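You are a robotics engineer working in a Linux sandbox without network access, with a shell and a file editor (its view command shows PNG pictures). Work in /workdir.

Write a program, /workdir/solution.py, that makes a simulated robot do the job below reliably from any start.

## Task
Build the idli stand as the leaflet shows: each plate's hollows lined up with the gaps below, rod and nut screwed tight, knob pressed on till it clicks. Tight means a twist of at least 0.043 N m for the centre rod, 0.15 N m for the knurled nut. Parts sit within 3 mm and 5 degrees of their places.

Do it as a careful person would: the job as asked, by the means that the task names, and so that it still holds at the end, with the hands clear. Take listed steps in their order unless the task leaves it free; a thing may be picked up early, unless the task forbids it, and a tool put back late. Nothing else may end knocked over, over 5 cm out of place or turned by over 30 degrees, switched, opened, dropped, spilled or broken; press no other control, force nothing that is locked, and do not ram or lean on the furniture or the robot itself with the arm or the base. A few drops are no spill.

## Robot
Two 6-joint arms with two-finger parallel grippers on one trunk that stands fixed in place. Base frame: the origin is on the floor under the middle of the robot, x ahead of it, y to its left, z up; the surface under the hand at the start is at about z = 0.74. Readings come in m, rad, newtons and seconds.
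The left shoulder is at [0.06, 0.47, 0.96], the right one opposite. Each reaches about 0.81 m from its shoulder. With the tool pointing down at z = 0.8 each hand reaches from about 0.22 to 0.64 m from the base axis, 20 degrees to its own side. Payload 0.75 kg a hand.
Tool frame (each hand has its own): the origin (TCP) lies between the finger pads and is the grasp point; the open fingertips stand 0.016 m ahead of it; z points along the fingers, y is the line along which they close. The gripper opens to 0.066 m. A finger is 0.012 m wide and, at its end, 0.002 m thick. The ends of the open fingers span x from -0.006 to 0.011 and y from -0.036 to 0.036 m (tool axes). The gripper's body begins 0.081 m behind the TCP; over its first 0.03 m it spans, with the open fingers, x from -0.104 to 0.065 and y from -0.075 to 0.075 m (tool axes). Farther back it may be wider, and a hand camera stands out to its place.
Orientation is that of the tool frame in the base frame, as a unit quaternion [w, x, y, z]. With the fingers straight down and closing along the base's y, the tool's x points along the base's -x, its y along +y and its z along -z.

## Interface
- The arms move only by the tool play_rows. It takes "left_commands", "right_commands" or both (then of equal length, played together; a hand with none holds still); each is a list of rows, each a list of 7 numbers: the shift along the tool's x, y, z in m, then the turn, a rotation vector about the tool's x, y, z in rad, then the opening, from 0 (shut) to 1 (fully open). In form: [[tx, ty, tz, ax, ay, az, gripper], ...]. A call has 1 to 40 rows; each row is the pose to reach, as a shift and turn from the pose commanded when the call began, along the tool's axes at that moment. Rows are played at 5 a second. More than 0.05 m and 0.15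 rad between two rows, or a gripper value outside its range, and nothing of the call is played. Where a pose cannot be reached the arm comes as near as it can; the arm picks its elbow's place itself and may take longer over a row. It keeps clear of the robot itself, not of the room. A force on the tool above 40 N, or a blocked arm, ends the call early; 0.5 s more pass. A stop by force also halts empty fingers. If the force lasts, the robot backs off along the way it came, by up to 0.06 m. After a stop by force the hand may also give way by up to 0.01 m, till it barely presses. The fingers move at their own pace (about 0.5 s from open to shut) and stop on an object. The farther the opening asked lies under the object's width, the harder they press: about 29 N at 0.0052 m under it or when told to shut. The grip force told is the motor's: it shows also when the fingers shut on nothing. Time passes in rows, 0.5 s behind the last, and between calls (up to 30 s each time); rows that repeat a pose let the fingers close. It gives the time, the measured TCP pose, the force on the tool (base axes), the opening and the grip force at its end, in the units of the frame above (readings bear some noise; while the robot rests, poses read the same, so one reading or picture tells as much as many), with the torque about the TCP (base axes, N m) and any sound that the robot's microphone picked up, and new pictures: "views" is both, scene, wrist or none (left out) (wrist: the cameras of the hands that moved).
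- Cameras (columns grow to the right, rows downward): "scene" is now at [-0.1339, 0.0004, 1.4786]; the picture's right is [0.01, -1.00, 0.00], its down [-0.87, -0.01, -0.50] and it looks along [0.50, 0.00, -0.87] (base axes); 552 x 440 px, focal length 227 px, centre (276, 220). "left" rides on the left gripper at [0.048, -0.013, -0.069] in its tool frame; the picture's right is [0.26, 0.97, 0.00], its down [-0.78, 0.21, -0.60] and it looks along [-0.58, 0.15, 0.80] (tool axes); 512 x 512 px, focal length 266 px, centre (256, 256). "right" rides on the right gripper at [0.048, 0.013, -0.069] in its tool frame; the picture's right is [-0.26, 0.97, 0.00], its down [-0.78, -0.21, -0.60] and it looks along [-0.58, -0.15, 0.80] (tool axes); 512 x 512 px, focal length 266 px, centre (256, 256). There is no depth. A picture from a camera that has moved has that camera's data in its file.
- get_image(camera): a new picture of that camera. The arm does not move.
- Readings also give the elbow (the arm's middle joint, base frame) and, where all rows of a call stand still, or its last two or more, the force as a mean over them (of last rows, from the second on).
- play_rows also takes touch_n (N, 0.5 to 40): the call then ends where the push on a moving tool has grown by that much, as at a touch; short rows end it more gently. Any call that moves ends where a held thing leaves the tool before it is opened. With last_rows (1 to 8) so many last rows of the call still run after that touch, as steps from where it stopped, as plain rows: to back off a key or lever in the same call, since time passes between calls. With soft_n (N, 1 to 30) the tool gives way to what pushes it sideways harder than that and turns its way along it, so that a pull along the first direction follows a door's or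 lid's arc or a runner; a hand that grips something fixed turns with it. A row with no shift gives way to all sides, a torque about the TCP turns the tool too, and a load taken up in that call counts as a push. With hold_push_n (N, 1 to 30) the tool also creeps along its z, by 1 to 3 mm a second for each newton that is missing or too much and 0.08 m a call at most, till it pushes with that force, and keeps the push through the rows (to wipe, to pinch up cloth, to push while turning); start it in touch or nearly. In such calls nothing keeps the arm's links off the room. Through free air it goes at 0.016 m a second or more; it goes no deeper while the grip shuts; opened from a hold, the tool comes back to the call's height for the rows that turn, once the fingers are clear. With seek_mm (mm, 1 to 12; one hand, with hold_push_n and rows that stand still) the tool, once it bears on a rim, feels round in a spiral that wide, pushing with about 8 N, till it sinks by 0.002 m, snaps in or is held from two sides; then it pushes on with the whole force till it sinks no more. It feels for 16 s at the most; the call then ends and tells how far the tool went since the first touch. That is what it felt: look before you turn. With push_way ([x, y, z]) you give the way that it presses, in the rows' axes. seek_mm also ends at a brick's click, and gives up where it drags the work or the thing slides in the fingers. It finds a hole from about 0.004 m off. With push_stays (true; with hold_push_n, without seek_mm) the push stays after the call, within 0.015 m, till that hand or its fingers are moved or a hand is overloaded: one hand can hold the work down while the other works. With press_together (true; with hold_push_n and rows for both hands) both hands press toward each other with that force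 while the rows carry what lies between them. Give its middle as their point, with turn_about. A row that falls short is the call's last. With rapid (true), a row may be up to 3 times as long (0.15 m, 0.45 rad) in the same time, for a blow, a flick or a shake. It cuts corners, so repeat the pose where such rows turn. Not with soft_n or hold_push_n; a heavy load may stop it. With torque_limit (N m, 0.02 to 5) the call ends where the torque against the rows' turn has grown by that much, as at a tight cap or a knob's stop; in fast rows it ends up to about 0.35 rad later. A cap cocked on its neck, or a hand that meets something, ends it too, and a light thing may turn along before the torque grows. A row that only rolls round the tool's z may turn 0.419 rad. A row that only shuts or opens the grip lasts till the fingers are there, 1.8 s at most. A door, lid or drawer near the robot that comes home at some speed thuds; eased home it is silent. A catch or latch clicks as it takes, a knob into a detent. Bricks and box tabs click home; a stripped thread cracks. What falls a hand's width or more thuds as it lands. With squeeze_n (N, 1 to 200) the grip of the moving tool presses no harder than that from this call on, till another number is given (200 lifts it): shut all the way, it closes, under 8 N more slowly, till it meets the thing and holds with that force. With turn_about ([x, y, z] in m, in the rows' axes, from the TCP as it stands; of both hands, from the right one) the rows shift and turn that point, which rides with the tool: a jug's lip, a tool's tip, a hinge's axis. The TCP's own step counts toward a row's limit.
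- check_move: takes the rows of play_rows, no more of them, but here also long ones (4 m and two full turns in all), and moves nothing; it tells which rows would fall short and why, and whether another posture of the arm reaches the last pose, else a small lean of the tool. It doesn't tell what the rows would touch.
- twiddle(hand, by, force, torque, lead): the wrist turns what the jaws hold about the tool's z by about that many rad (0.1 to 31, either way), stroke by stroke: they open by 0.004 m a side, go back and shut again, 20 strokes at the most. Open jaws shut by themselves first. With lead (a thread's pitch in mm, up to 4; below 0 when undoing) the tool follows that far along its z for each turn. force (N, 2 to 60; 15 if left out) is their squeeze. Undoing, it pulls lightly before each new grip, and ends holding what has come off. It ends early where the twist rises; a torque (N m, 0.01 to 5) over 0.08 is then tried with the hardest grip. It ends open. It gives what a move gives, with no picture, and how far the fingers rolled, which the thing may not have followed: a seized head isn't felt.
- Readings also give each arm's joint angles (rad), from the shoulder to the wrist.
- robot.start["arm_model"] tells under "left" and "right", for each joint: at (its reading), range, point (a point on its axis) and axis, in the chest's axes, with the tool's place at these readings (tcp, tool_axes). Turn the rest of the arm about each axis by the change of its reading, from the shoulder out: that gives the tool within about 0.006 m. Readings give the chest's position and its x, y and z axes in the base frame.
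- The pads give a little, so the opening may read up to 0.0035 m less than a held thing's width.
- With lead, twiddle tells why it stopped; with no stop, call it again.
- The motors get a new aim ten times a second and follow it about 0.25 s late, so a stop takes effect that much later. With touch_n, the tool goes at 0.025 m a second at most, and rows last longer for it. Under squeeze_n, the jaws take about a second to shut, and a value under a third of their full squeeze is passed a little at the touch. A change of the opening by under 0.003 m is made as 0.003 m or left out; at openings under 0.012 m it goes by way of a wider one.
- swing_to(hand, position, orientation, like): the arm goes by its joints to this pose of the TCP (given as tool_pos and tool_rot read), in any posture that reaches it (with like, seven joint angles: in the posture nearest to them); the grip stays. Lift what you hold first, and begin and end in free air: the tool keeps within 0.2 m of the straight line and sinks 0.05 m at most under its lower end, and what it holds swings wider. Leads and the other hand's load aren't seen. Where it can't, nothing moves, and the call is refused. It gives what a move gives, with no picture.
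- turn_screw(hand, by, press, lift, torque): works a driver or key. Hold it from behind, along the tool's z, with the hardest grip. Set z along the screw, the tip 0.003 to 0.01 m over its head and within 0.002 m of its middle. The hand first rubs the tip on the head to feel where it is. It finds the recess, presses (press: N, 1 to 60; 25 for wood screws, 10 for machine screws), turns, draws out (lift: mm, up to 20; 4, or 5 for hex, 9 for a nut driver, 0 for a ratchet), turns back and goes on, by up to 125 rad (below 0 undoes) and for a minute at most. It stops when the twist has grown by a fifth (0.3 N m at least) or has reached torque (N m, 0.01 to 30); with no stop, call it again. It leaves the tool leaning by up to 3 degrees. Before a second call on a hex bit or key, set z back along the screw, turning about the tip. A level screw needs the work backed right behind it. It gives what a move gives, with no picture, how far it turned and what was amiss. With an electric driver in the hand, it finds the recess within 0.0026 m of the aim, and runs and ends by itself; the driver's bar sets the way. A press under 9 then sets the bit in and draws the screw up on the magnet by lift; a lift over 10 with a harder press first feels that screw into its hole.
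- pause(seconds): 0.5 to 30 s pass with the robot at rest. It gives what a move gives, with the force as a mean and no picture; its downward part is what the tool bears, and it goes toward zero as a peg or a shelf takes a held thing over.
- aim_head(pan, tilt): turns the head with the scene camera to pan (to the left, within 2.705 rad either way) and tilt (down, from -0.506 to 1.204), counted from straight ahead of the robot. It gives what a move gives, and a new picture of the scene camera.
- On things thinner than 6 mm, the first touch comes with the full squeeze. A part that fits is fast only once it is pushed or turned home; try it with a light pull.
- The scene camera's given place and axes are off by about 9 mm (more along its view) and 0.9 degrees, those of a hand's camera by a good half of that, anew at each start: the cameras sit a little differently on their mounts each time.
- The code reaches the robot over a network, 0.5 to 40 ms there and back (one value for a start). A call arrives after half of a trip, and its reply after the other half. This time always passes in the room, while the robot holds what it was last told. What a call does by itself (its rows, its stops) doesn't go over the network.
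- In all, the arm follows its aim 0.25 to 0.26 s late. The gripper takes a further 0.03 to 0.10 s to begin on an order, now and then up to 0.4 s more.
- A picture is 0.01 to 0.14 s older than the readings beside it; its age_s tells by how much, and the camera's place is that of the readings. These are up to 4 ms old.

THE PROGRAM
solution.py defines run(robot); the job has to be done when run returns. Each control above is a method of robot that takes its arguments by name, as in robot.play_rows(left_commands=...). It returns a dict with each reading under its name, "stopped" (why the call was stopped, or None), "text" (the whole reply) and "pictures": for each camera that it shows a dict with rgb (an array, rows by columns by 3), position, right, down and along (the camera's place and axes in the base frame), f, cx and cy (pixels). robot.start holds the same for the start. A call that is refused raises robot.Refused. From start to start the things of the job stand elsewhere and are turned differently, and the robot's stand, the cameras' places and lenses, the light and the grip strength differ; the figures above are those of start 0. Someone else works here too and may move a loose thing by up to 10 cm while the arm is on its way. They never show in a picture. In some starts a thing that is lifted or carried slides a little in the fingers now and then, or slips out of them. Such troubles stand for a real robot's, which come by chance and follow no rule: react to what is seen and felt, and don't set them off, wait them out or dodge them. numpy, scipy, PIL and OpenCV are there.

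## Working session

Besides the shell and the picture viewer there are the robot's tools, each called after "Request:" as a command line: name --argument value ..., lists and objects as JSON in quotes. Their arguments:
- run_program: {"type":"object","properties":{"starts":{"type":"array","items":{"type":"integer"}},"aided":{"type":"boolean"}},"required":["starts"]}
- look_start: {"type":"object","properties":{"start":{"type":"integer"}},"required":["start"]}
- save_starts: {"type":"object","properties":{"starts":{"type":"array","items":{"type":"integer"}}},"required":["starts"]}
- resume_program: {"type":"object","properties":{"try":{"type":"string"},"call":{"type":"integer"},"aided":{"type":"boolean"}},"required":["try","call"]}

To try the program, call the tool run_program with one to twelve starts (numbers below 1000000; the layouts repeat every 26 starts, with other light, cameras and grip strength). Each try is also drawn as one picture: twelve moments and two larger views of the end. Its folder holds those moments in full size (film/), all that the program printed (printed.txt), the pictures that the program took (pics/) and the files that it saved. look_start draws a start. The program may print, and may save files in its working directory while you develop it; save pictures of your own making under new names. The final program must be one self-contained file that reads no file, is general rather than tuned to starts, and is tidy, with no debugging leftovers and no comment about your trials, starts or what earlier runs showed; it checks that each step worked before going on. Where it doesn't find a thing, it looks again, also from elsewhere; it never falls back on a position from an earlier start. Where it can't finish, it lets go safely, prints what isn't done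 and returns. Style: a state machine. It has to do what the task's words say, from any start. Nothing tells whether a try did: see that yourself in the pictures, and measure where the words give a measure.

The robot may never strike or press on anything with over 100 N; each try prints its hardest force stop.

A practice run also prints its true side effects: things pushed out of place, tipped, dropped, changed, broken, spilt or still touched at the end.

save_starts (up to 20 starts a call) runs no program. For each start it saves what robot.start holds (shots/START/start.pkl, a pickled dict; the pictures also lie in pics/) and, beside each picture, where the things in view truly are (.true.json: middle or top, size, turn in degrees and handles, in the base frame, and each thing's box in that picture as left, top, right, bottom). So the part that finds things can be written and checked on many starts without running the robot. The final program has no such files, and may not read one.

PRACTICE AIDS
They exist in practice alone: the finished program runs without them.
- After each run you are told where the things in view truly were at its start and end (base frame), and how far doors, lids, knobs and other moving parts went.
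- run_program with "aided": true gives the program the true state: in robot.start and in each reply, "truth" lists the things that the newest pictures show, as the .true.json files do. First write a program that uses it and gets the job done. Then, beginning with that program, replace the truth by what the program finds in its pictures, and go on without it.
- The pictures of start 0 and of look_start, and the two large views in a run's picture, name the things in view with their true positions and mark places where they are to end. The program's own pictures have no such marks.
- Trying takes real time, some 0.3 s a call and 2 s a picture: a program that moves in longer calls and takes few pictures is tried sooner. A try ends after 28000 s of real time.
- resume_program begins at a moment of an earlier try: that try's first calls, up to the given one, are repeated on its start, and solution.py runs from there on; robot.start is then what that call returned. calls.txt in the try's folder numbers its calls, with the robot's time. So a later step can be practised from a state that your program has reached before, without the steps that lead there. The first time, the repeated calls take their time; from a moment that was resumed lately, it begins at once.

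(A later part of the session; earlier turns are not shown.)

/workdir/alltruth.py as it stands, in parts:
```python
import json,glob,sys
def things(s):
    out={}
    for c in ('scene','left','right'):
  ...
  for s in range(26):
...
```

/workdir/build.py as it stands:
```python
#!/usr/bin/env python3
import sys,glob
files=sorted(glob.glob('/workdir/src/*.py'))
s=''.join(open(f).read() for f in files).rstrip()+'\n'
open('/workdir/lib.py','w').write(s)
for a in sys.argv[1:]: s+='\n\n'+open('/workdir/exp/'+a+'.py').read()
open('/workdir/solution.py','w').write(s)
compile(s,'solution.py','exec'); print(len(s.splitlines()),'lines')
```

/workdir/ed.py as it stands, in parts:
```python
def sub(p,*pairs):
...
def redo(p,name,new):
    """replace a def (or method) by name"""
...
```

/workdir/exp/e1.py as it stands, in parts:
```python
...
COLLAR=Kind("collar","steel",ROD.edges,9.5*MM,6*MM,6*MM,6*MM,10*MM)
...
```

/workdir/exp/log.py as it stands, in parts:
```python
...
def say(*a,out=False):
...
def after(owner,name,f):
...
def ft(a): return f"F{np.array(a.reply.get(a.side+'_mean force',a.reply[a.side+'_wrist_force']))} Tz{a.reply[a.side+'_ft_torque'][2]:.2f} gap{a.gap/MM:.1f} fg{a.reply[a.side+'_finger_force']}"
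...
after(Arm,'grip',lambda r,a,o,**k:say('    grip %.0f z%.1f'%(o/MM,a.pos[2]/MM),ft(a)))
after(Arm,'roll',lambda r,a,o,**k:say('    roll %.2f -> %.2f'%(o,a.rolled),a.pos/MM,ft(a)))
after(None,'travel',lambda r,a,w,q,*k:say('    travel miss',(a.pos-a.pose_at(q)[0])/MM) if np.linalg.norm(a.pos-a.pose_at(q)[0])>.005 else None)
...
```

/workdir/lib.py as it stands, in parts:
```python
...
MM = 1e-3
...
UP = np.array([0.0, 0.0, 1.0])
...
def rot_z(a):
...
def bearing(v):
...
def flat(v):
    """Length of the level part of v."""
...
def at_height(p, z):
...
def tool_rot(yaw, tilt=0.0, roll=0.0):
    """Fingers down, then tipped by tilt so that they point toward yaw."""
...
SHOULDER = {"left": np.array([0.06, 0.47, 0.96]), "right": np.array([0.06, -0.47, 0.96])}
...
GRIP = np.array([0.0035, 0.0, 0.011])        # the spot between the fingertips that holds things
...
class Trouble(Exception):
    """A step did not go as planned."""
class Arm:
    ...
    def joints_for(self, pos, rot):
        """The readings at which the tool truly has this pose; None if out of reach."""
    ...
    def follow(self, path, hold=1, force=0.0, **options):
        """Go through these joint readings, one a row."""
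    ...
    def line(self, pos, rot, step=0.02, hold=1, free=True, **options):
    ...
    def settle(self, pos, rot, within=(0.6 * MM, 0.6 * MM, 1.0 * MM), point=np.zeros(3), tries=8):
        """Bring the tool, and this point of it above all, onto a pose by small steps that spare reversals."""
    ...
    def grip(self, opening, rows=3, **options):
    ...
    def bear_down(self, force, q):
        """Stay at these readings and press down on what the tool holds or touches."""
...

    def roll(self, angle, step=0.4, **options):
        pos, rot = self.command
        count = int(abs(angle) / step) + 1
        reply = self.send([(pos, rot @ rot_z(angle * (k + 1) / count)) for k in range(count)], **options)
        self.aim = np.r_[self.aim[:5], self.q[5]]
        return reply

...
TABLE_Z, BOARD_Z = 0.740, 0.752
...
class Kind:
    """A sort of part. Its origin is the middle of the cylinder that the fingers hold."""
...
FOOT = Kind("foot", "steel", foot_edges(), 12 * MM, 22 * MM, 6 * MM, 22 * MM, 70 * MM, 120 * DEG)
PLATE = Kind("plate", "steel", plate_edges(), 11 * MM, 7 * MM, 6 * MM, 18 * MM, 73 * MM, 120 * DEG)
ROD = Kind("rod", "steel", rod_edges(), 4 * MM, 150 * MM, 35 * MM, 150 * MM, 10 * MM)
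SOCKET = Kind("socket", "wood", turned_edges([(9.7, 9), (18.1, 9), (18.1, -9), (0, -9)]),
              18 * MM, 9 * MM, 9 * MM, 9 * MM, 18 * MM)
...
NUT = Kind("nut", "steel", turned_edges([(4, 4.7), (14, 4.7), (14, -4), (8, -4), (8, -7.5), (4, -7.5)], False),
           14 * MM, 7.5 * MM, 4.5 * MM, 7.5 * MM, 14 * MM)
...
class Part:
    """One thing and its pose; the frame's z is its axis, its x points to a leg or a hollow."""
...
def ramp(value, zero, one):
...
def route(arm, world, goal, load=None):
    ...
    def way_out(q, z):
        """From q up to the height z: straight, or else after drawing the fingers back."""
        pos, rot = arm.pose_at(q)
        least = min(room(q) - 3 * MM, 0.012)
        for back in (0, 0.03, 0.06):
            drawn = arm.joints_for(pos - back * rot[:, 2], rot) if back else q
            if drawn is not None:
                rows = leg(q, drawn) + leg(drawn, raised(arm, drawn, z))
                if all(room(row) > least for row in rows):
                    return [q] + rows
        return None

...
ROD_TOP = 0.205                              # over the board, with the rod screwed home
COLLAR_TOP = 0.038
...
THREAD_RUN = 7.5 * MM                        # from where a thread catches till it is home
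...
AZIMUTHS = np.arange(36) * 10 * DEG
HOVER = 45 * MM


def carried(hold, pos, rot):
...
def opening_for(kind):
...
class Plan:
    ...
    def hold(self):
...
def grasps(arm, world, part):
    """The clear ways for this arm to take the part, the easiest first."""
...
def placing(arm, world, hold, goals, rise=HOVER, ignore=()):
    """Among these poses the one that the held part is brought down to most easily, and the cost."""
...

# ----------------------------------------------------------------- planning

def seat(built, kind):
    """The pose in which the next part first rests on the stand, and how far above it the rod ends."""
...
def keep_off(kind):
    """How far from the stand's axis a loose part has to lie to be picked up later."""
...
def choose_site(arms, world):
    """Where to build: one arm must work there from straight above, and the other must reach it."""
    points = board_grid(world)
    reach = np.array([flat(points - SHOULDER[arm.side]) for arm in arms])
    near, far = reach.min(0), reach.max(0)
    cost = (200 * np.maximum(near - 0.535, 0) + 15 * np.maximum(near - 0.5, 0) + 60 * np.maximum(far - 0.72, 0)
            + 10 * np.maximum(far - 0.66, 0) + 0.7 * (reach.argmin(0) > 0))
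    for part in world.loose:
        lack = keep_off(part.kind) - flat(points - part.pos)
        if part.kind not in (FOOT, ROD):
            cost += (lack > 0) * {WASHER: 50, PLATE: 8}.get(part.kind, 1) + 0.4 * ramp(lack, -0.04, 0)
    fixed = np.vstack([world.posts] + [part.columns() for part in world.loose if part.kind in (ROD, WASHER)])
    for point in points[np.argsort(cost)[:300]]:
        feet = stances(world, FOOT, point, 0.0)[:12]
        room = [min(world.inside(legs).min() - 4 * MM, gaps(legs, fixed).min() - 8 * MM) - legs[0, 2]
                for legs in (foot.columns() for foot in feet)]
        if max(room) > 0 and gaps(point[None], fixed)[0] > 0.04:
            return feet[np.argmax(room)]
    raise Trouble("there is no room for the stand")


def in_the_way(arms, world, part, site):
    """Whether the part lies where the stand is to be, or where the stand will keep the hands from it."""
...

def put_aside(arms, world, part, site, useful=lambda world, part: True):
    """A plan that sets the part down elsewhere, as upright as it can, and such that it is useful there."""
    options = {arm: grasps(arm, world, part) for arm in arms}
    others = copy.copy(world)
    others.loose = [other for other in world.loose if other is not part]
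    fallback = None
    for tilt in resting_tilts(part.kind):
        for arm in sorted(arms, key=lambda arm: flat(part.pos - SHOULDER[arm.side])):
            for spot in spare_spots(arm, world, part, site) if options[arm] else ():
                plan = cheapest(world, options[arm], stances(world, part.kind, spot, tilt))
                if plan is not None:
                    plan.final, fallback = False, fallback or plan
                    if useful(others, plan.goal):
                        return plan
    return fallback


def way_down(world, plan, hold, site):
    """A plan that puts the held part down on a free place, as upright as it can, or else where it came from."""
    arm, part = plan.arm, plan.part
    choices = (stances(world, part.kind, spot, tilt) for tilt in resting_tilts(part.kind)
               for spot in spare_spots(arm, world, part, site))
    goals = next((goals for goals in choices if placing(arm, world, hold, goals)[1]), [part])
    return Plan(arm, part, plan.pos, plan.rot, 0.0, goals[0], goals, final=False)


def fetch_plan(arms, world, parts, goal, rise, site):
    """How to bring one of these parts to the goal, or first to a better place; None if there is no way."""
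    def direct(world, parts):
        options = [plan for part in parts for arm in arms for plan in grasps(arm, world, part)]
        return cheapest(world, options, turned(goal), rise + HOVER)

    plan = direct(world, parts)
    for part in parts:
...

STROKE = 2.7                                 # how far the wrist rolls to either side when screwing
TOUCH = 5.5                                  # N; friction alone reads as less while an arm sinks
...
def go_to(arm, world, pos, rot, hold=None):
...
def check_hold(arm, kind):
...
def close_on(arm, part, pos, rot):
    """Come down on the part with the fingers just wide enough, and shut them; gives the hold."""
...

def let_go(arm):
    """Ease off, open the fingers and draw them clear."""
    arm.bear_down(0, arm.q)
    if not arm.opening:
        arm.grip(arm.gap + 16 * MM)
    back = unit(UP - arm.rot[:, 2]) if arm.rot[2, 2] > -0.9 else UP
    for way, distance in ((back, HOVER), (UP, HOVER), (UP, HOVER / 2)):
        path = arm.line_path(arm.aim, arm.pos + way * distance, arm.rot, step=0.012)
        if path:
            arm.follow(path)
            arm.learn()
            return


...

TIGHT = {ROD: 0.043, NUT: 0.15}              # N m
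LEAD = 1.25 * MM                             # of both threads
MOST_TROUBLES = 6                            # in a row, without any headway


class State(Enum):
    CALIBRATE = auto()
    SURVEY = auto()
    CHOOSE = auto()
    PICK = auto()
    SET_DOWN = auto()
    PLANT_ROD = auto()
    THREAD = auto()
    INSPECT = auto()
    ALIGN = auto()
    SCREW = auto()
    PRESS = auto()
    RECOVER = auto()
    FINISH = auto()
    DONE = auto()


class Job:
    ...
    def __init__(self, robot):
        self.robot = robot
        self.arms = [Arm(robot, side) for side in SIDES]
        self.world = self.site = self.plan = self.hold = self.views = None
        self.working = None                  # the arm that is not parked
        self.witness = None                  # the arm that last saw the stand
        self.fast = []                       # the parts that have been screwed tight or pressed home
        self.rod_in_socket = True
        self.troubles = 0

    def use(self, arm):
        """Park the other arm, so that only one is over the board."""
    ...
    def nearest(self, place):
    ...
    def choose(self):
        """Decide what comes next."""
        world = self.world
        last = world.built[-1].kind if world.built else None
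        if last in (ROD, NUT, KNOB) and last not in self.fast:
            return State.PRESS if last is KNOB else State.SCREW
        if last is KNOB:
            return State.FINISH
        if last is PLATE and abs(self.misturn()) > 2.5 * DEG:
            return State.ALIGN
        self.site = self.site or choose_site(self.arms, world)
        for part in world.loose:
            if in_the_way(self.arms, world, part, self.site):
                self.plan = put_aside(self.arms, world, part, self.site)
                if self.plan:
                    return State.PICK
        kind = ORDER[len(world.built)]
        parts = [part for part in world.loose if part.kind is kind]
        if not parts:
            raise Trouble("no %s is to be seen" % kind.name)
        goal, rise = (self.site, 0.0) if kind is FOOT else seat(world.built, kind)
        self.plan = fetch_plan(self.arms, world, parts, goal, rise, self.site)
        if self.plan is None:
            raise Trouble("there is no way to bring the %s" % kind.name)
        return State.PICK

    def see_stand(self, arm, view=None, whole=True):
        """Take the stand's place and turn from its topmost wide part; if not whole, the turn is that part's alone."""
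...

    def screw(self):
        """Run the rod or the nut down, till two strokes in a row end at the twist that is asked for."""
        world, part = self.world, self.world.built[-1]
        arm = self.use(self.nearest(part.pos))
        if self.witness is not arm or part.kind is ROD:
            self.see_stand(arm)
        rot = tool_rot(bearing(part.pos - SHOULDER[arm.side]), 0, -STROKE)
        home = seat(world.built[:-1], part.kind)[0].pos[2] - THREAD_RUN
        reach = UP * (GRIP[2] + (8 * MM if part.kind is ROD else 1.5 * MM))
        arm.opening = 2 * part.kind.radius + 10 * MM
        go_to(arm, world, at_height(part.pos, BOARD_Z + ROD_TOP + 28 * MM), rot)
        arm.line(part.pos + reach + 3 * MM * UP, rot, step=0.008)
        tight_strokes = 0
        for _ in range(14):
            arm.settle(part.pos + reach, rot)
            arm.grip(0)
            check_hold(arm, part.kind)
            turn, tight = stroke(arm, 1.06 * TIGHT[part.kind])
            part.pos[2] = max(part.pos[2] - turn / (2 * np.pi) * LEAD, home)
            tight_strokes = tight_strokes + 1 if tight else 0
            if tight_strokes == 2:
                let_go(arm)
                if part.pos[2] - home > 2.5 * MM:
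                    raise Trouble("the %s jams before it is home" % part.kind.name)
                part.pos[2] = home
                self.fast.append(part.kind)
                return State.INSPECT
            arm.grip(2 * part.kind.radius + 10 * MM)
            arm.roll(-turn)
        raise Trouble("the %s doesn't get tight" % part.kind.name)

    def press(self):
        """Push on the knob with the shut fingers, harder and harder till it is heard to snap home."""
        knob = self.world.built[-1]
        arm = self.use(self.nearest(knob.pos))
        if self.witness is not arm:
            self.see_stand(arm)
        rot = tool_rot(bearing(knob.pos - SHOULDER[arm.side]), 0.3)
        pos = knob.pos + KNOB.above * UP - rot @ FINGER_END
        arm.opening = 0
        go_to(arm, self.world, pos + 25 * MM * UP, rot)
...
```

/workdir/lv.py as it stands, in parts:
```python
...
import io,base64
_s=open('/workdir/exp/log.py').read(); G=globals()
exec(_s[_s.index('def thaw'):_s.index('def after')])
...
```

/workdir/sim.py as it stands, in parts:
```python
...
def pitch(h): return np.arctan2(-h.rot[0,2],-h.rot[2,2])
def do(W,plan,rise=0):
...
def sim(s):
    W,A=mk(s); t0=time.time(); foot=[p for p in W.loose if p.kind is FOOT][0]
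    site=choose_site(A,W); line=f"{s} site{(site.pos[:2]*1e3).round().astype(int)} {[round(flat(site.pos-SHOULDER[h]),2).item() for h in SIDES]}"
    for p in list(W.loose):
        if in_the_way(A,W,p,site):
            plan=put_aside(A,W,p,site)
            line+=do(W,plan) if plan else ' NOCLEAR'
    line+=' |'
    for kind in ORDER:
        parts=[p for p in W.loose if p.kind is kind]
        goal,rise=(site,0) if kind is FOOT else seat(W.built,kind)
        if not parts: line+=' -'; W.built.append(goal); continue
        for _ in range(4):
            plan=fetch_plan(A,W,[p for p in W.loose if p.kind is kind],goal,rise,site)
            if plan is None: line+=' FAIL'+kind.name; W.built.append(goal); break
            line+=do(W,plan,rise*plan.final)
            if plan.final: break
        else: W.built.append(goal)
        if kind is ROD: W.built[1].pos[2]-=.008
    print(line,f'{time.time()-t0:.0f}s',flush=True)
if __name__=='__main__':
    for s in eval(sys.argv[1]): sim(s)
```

```bash
cd /workdir && cat > /tmp/e.py <<'E'
from ed import *
sub('35','''SOCKET = Kind(''','''COLLAR = Kind("collar", "steel", ROD.edges, 9.5 * MM, 6 * MM, 6 * MM, 6 * MM, 10 * MM)
SOCKET = Kind(''')
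redo('50','stroke','''
def from_above(arm, part):
    """The pose in which a stroke on the rod or the nut begins."""
    rot = tool_rot(bearing(part.pos - SHOULDER[arm.side]), 0, -STROKE)
    return part.pos + UP * (GRIP[2] + (8 * MM if part.kind is ROD else 1.5 * MM)), rot


def stroke(arm, part, span, step):
    """Screw the part in by span, bearing down so that the foot stays; gives the turn, and whether it was too tight."""
    arm.settle(*from_above(arm, part))
    arm.grip(0)
    check_hold(arm, part.kind)
    start = arm.rolled
    arm.bear_down(BEARING, arm.q)
    tight = bool(arm.roll(span, step, torque_limit=TIGHT[part.kind] + TWIST_MARGIN)["stopped"])
    arm.bear_down(0, arm.q)
    turn = arm.rolled - start
    arm.grip(2 * part.kind.radius + 10 * MM)
    arm.roll(-turn)
    return turn, tight


def swivel(arm, centre, span, **options):
    """Swing the tool slowly round an upright axis, the way that screws in, bearing down; True if a twist ended it."""
    turns = [rot_z(-angle) for angle in np.arange(1, span / SLOW_STEP) * SLOW_STEP]
    path = [arm.joints_for(centre + turn @ (arm.pos - centre), turn @ arm.rot) for turn in turns]
    arm.bear_down(BEARING, arm.q)
    return bool(arm.follow(list(itertools.takewhile(lambda q: q is not None, path)), force=BEARING, **options)["stopped"])
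''')
sub('50','''STROKE = 2.7 ''','''TIGHT = {ROD: 0.043, NUT: 0.15}              # N m
TWIST_MARGIN = 0.015
BEARING = 5.5                                # N; this keeps the foot from turning along
FAST_STEP, SLOW_STEP = 0.4, 0.03             # rad a row; after a stop in fast rows the wrist swings back
STROKE = 2.7 ''')
sub('20','def roll(self, angle, step=0.4, **options):','def roll(self, angle, step=0.4, **options):')
sub('60','''TIGHT = {ROD: 0.043, NUT: 0.15}              # N m
''','','''    PRESS = auto()''','''    TIGHTEN_ROD = auto()
    TIGHTEN_NUT = auto()
    PRESS = auto()''')
redo('60','screw','''
    def screw(self):
        """Run the rod or the nut down its thread, stroke by stroke."""
        world, part = self.world, self.world.built[-1]
        arm = self.use(self.nearest(part.pos))
        if self.witness is not arm or part.kind is ROD:
            self.see_stand(arm)
        home = seat(world.built[:-1], part.kind)[0].pos[2] - THREAD_RUN
        pos, rot = from_above(arm, part)
        arm.opening = 2 * part.kind.radius + 10 * MM
        go_to(arm, world, at_height(pos, BOARD_Z + ROD_TOP + 28 * MM), rot)
        arm.line(pos + 3 * MM * UP, rot, step=0.008)
        tight = False
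        while part.pos[2] - home > LEAD / 10 and not tight:
            turn, tight = stroke(arm, part, min((part.pos[2] - home) / LEAD * 2 * np.pi, 2 * STROKE), FAST_STEP)
            part.pos[2] -= turn / (2 * np.pi) * LEAD
        if part.pos[2] - home > 2 * LEAD:
            raise Trouble("the %s jams before it is home" % part.kind.name)
        part.pos[2] = home
        return State.TIGHTEN_ROD if part.kind is ROD else State.TIGHTEN_NUT

    def tighten_rod(self):
        """Turn the rod by its collar till it is tight, and on to its stop, so that the nut can't drag it round later."""
        world, rod, arm = self.world, self.world.built[-1], self.working
        let_go(arm)
        for _ in range(2):
            self.see_stand(arm)
            collar = Part(COLLAR, at_height(rod.pos, BOARD_Z + COLLAR_TOP - 3 * MM))
            plan = collar_grasp(arm, world, collar)
            arm.opening = opening_for(COLLAR)
            go_to(arm, world, plan.pos + HOVER * UP, plan.rot)
            close_on(arm, collar, plan.pos, plan.rot)
            tight = swivel(arm, collar.pos, COLLAR_TURN - 0.15, torque_limit=TIGHT[ROD] + TWIST_MARGIN)
            if tight:
                swivel(arm, collar.pos, 0.15)
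                self.fast.append(ROD)
            let_go(arm)
            if tight:
                return State.INSPECT
        rod.pos[2] += LEAD
        raise Trouble("the rod doesn't get tight")

    def tighten_nut(self):
        """Turn the nut on slowly, till two strokes have ended at the twist that is asked for."""
        nut, arm = self.world.built[-1], self.working
        tight_strokes = 0
        for _ in range(5):
            tight_strokes += stroke(arm, nut, 39 * SLOW_STEP, SLOW_STEP)[1]
            if tight_strokes == 2:
                self.fast.append(NUT)
                let_go(arm)
                return State.INSPECT
        nut.pos[2] += LEAD
        raise Trouble("the nut doesn't get tight")
''')
sub('45','''HOVER = 45 * MM
''','''HOVER = 45 * MM
COLLAR_TURN = 0.9                            # the most that the rod is turned in one grasp of its collar
''','''# ----------------------------------------------------------------- planning
''','''def collar_grasp(arm, world, collar):
    """The easiest way to take the rod's collar and swing round with it."""
    options = grasps(arm, world, collar)
    for plan in options:
        turned_on = Part(COLLAR, collar.pos, rot_z(-COLLAR_TURN) @ plan.rot @ plan.hold.rot)
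        plan.cost += placing(arm, world, plan.hold, [turned_on], 0.0)[0] + 2 * abs(plan.rot[2, 2] + 0.6)
    plan = min(options, key=lambda plan: plan.cost, default=None)
    if plan is None or plan.cost == np.inf:
        raise Trouble("the rod's collar is out of reach")
    return plan


# ----------------------------------------------------------------- planning
''')
# routes: rise straight first
sub('40','''        """From q up to the height z: straight, or else after drawing the fingers back."""''','''        """From q up to the height z: at once, or else after a first step up or back."""''',
'''        for back in (0, 0.03, 0.06):
            drawn = arm.joints_for(pos - back * rot[:, 2], rot) if back else q
''','''        for step in (None, 0.05 * UP, -0.03 * rot[:, 2], -0.06 * rot[:, 2]):
            drawn = q if step is None else arm.joints_for(pos + step, rot)
''')
# clearing
redo('45','in_the_way','''
def crowds(part, site):
    """Whether the part lies where the stand is to be."""
    return part.kind not in (FOOT, ROD) and flat(part.pos - site.pos) < keep_off(part.kind) - 3 * MM


def cramped(arms, world, part, site):
    """Whether the stand, once it is built, will keep the hands from the part."""
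    if world.built or part.kind in (FOOT, ROD) or flat(part.pos - site.pos) > 0.25:
        return False
    later = copy.copy(world)
    later.posts = np.vstack([world.posts, [*site.pos[:2], PLATE.extent, BOARD_Z + ROD_TOP - 0.04]])
    later.loose = [other for other in world.loose if other.kind not in (FOOT, ROD)]
    return all(len(grasps(arm, later, part)) < 8 for arm in arms)
''')
sub('45','''def put_aside(arms, world, part, site, useful=lambda world, part: True):
    """A plan that sets the part down elsewhere, as upright as it can, and such that it is useful there."""''',
'''def put_aside(arms, world, part, site, useful, anyway=True):
    """A plan that sets the part down elsewhere, as upright as it can, and if it can such that it is useful there."""''',
'''                        return plan
    return fallback
''','''                        return plan
    return fallback if anyway else None


def clearing_plan(arms, world, site):
    """A plan that moves a part that is in the stand's way; None if there is nothing to be done."""
    def roomy(others, moved):
        return not cramped(arms, others, moved, site)

    for part in world.loose:
        if crowds(part, site) or (part.kind is not PLATE and cramped(arms, world, part, site)):
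            plan = put_aside(arms, world, part, site, roomy, anyway=crowds(part, site))
            if plan is not None:
                return plan
    return None
''','''        options = [plan for part in parts for arm in arms for plan in grasps(arm, world, part)]
''','''        options = [plan for part in parts for arm in arms for plan in grasps(arm, world, part)]
        for plan in options:
            plan.cost += 3 * ramp(flat(plan.part.pos - site.pos), 0.15, 0.25)    # the nearest first, while the stand is low
''')
sub('60','''        for part in world.loose:
            if in_the_way(self.arms, world, part, self.site):
                self.plan = put_aside(self.arms, world, part, self.site)
                if self.plan:
                    return State.PICK
''','''        self.plan = clearing_plan(self.arms, world, self.site)
        if self.plan:
            return State.PICK
''','''        self.troubles = 0

''','''        self.troubles = self.detours = 0     # since the last headway

''','''                self.troubles = 0
            if self.troubles > MOST_TROUBLES and state''','''                self.troubles = self.detours = 0
            if (self.troubles > MOST_TROUBLES or self.detours > MOST_DETOURS) and state''',
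'''MOST_TROUBLES = 6                            # in a row, without any headway''','''MOST_TROUBLES, MOST_DETOURS = 7, 16          # in a row, without any headway''',
'''        """Decide what comes next."""
        world = self.world
''','''        """Decide what comes next."""
        world, self.detours = self.world, self.detours + 1
''','''        let_go(arm)
        self.troubles += 1
        return State.INSPECT''','''        let_go(arm)
        return State.INSPECT''')
sub('sim.py','''    for p in list(W.loose):
        if in_the_way(A,W,p,site):
            plan=put_aside(A,W,p,site)
            line+=do(W,plan) if plan else ' NOCLEAR'
''','''    for _ in range(8):
        plan=clearing_plan(A,W,site)
        if not plan: break
        line+=do(W,plan)
    if any(crowds(p,site) for p in W.loose): line+=' NOCLEAR'
''','''        if kind is ROD: W.built[1].pos[2]-=.008
''','''        if kind is ROD:
            W.built[1].pos[2]-=.008; a=min(A,key=lambda a:flat(site.pos-SHOULDER[a.side]))
            try: p=collar_grasp(a,W,Part(COLLAR,at_height(site.pos,.787))); line+=' col%.1f/%.1f'%(pitch(p.hold),p.cost)
            except Trouble: line+=' FAILcollar'
''')
sub('exp/log.py',"after(Arm,'roll',lambda r,a,o,**k:","after(None,'swivel',lambda r,a,c,s,**k:say('    swivel',s,r,a.pos/MM,ft(a)))\nafter(Arm,'roll',lambda r,a,o,*x,**k:o>0 and ")
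E
python3 /tmp/e.py; ./build.py; export OMP_NUM_THREADS=1; (python3 sim.py "range(0,13)" > /tmp/s1.txt 2>&1 &) ; timeout 570 python3 sim.py "range(13,26)" > /tmp/s2.txt 2>&1; cat /tmp/s1.txt /tmp/s2.txt
```

```text
1998 lines
0 site[375 -90] [0.64, 0.49] slR0.0/0.0* slR0.1/0.0* | foR0.5/1.5 roL0.5/3.1 col0.9/1.8 plR0.9/4.1 slR0.9/3.9 plL0.9/4.2 slL0.7/3.2 plL0.7/4.3 slR0.9/4.4 plL0.8/4.2 slL0.7/4.4 plR-0.0/4.3 slL0.7/4.4 waR0.5/1.2 nuL0.7/0.4 knR0.7/3.8 32s
1 site[426  99] [0.52, 0.68] | foR0.5/0.1 roL0.0/0.0 col0.9/1.9 plL0.9/1.7 slL0.9/2.2 plL0.9/4.2 slL0.8/1.5 plR0.9/4.3 slL0.7/2.1 plL0.4/4.4 slL0.9/3.2 plR0.9/4.7 slR0.8/4.4 waR0.8/2.2 nuR1.3/4.1 knL0.4/1.1 31s
2 site[415  70] [0.53, 0.65] slL0.0/0.0* nuR0.1/0.2* | foL0.5/0.5 roL0.1/0.0 col0.9/1.9 plL0.9/2.6 slR0.9/2.4 plL0.9/4.2 slL0.8/2.9 plR0.8/4.1 slL1.2/3.4 plL0.5/4.5 slR0.7/4.3 plR0.7/4.4 slR0.7/5.7 waR0.7/3.1 nuR0.7/3.4 knR0.7/3.4 29s
3 site[432 142] [0.5, 0.72] | foR0.8/5.2 roL0.3/0.0 col0.9/1.8 plL0.9/1.4 slL0.9/5.1 plL0.9/2.1 slR0.9/6.0 plL0.5/2.1 slR0.9/5.9 plR0.9/5.1 slL-0.3/4.2 plR0.9/4.6 - waR0.9/4.6 nuR0.9/4.8 knR0.9/4.2 28s
4 site[325  70] [0.48, 0.6] slL0.0/0.1* | foR0.3/0.5 roL0.0/0.0 col0.9/1.8 plL0.9/3.7 slL0.9/2.4 plL0.9/4.2 slR0.8/1.5 plR0.9/4.2 slL0.8/3.3 plR0.5/4.3 slR0.7/4.4 plL0.3/4.2 slR0.7/5.6 waR0.5/3.7 nuR0.5/2.9 knR0.5/3.2 35s
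5 site[415  70] [0.53, 0.65] | foL0.5/0.5 roL0.1/0.0 col0.9/1.9 plL0.9/2.6 slR0.9/2.1 plL0.9/4.2 slL0.7/1.7 plR0.7/4.3 slR0.7/2.5 plR0.7/4.3 slR0.7/4.4 plL0.1/4.2 slR0.7/4.4 waR0.7/3.1 nuL0.7/0.8 knR0.7/3.1 31s
6 site[326  28] [0.52, 0.56] nuR0.0/0.0* | foR0.3/1.8 roL0.0/0.0 col0.9/1.8 plL0.9/3.4 slR0.9/2.1 plL0.9/4.2 slR0.8/1.6 plR0.7/4.4 slL0.8/1.7 plL0.4/4.4 slL0.7/2.1 plR0.5/4.3 slR0.7/6.6 waR0.3/3.6 nuR0.3/3.3 knR2.5/3.6* knR0.8/4.2 40s
7 site[ 435 -130] [0.71, 0.51] slR-0.8/3.9* | foR0.0/0.0 roR0.3/0.9 col0.9/1.8 plR0.9/4.2 slL0.9/2.6 plR0.8/4.2 slR0.8/3.1 plR0.5/4.7 slR0.7/4.1 plL0.9/4.8 slR0.8/4.2 plL0.9/4.8 slR0.7/4.6 waR0.8/1.3 nuR0.7/0.7 knR0.5/0.4 33s
8 site[ 420 -124] [0.69, 0.5] | foR0.0/0.0 roR0.5/1.9 col0.9/1.8 plR0.9/4.2 slR0.9/1.4 plR0.8/3.9 slR0.8/4.5 plL0.9/4.4 slR0.7/4.5 plL0.9/4.4 slL0.8/4.7 plR0.0/3.9 slL-0.9/4.6 waR0.0/0.9 nuR0.3/3.0 knR0.0/1.7 27s
9 site[379  84] [0.5, 0.64] | foL0.5/1.2 roL0.0/0.0 col0.9/1.8 plL0.9/2.2 slR0.9/2.0 plL0.9/4.3 slL0.8/1.6 plR0.9/4.2 slL0.7/2.6 plR0.7/4.3 slR0.7/3.7 plL0.0/4.1 slL0.8/4.5 waR0.7/3.6 nuR-1.4/4.8 knL0.9/5.9 29s
10 site[402 103] [0.5, 0.67] slL0.0/0.2* slL0.0/0.1* slL0.0/0.1* | foL0.3/0.2 roL0.0/0.0 col0.9/1.8 plL0.9/1.8 slR0.9/2.1 plL0.9/4.2 slR0.9/2.2 plR0.7/4.4 slL0.8/3.3 plL0.4/4.3 slL-0.6/3.2 plR0.7/4.7 slR0.8/4.0 waL0.5/2.3 nuR0.8/3.7 knL0.5/2.0 41s
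11 site[325 120] [0.44, 0.65] slL0.0/0.0* | foR0.7/0.9 roL0.0/0.0 col1.0/1.8 plL0.9/3.0 slL0.9/2.0 plR0.9/4.2 slL0.8/3.8 plL0.9/4.1 slR0.8/4.4 plR0.7/4.3 slR0.8/4.4 plL0.3/4.3 slR1.2/5.0 waR0.7/3.6 nuR1.0/3.7 knR0.7/3.4 33s
12 site[325 -40] [0.57, 0.51] slL1.6/1.1* | foR0.1/3.2 roR0.3/0.0 col0.9/2.2 plL0.9/4.0 slL0.9/2.0 plL0.9/4.1 slL1.0/3.2 plR0.9/4.2 slR0.7/4.3 plR0.5/4.4 slR-0.5/4.9 plL0.5/4.3 - waR0.0/3.1 nuR0.0/3.0 knR0.5/0.4 28s
13 site[445 120] [0.52, 0.7] | foL0.5/0.5 roL0.0/0.0 col0.9/1.8 plL0.9/2.8 slL0.9/1.8 plL0.9/4.2 slL0.7/1.7 plR0.9/4.5 slL0.7/3.0 plL0.4/4.4 slL0.7/3.1 plR0.9/4.5 slL0.7/3.3 waR0.8/1.8 nuL0.1/1.6 knL0.7/0.6 33s
14 site[407 -78] [0.65, 0.52] slR0.0/0.0* | foR0.0/2.2 roR0.4/1.0 col0.9/1.8 plL0.9/2.6 slL0.9/2.0 plR0.9/4.2 slR0.8/2.1 plL0.9/4.2 slR0.8/2.5 plR0.4/4.5 slL0.7/3.0 plL0.7/4.5 slR0.8/4.4 waR0.8/1.2 nuR0.1/0.4 knR0.8/2.1 35s
15 site[405  70] [0.53, 0.64] slL0.0/0.1* | foR0.4/0.1 roL0.0/0.0 col0.9/1.8 plL0.9/1.8 slR0.9/2.2 plR0.9/4.2 slL0.7/1.9 plL0.9/4.2 slL0.8/2.9 plL0.4/4.2 slR0.7/3.5 plR0.7/4.3 - waR0.7/2.8 nuR0.7/4.3 knR0.7/2.8 29s
16 site[365  70] [0.5, 0.62] slR0.1/0.3* | foL0.4/0.6 roL0.0/0.0 col0.9/1.8 plL0.9/3.3 slR0.9/2.3 plR0.9/4.2 slL0.7/2.7 plL0.9/4.2 slR0.8/4.5 plR0.5/4.3 slR0.8/4.5 plL0.0/4.3 slR0.7/5.3 waR0.5/1.8 nuR0.5/3.2 knR2.5/3.3* knR0.9/4.3 36s
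17 site[376 -83] [0.64, 0.5] slR0.0/0.1* | foL0.4/0.1 roL0.5/3.1 col0.9/1.8 plR0.9/4.1 slL0.9/2.0 plL0.9/4.2 slR0.8/1.5 plL0.7/4.3 slL0.8/2.2 plR0.4/4.4 slR0.8/4.5 plL0.7/4.3 slR0.8/4.5 waR0.8/1.4 nuR0.5/3.3 knR0.3/0.7 33s
18 site[325  50] [0.5, 0.58] slL0.1/0.4* | foL0.0/0.0 roL0.0/0.0 col0.9/1.8 plL0.9/4.0 slL0.9/2.0 plL0.9/4.2 slL0.8/1.6 plR0.5/4.0 slL0.8/4.5 plR0.4/4.4 slR0.8/4.5 plL0.3/4.3 slL-0.3/6.0 waR0.4/1.9 nuR0.8/4.2 knR0.4/1.5 34s
19 site[379  76] [0.51, 0.63] slR0.1/0.2* slL0.1/0.0* | foL0.5/1.2 roL0.0/0.0 col1.0/1.8 plL0.9/2.7 slL0.9/3.1 plR0.9/4.2 slL0.8/3.1 plL0.9/4.3 slR1.3/3.6 plR0.5/4.3 slR0.7/4.3 plL0.0/3.9 slR0.8/4.4 waR0.5/3.7 nuR0.5/3.2 knR0.7/0.4 31s
20 site[ 416 -150] [0.71, 0.48] slR-0.8/2.8* slR0.1/0.0* | foR0.1/0.0 roR0.4/1.2 col0.9/1.7 plR0.9/4.3 slR0.9/3.4 plR0.9/4.6 slR0.8/3.2 plL0.9/4.8 slR0.7/3.9 plL0.9/4.6 slR0.8/4.5 plL0.9/4.9 slR0.8/4.5 waR0.0/0.9 nuR0.7/1.7 knR0.5/3.1 28s
21 site[375 160] [0.44, 0.7] nuL0.0/0.0* knL0.7/0.8* | foL0.3/0.9 roL0.0/0.0 col1.0/1.8 plL0.9/3.7 slL0.9/1.9 plL0.9/4.2 slL0.8/1.5 plL0.7/4.5 slL0.8/4.4 plR0.8/4.6 slR0.8/4.8 plR0.8/4.7 - waL0.5/3.4 nuL0.0/2.6 knL0.0/1.2 36s
22 site[425 120] [0.51, 0.69] slL0.0/0.0* | foL0.5/1.2 roL0.0/0.0 col0.9/1.8 plL0.9/3.7 slL0.9/1.5 plL0.9/4.2 slL0.8/1.8 plL0.8/4.3 slL0.8/3.7 plR0.8/4.5 slR0.8/4.6 plR0.8/4.6 slR0.8/4.6 waR0.8/3.8 nuR0.8/2.6 knR0.9/3.8 32s
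23 site[370  32] [0.54, 0.59] slL0.7/1.9* | foR0.3/0.6 roL0.1/0.0 col0.9/1.9 plL0.9/1.9 slL1.2/2.6 plR0.5/4.2 slR0.7/1.6 plL0.9/4.2 slL0.7/3.0 plL0.4/4.4 slR0.7/3.3 plR0.5/4.3 slR0.8/4.5 waR0.4/3.7 nuR0.7/0.8 knR0.4/2.7 36s
24 site[385  86] [0.5, 0.64] slL0.0/0.1* | foR0.4/0.2 roL0.0/0.0 col0.9/1.8 plL0.9/2.3 slR0.9/2.0 plL0.9/4.2 slL0.7/2.5 plR0.7/4.1 slL0.8/3.1 plR0.7/4.3 slR-0.9/3.4 plL0.0/4.3 slR0.7/4.3 waR0.7/2.9 nuL0.5/2.6 knR0.7/3.3 34s
25 site[ 325 -140] [0.67, 0.42] slR0.0/0.0* | foR0.1/0.5 roR0.4/2.4 col-0.9/1.7 plR0.9/4.2 slL0.9/2.8 plL0.9/4.2 slR0.7/4.0 plL0.8/4.4 slR0.8/4.5 plR0.4/4.6 slL0.7/5.1 plL0.7/4.6 - waR0.8/1.2 nuL0.7/0.6 knR0.1/3.0 29s
```

```bash
cd /workdir && wc -l src/*.py exp/log.py && ls runs | tail -20
```

```text
    19 src/00_head.py
   125 src/10_kin.py
    58 src/15_view.py
   246 src/20_arm.py
   139 src/30_calib.py
   181 src/35_parts.py
   131 src/37_fit.py
   113 src/38_find.py
    89 src/40_route.py
   283 src/45_plan.py
   150 src/50_hands.py
   464 src/60_job.py
    99 exp/log.py
  2097 total
035_start7
035_start8
036_start6
037_start6
038_start0
038_start1
038_start11
038_start12
038_start3
038_start4
038_start6
038_start7
038_start8
038_start9
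039_start11
040_start11
041_start11
042_start11
043_start11
044_start11
```

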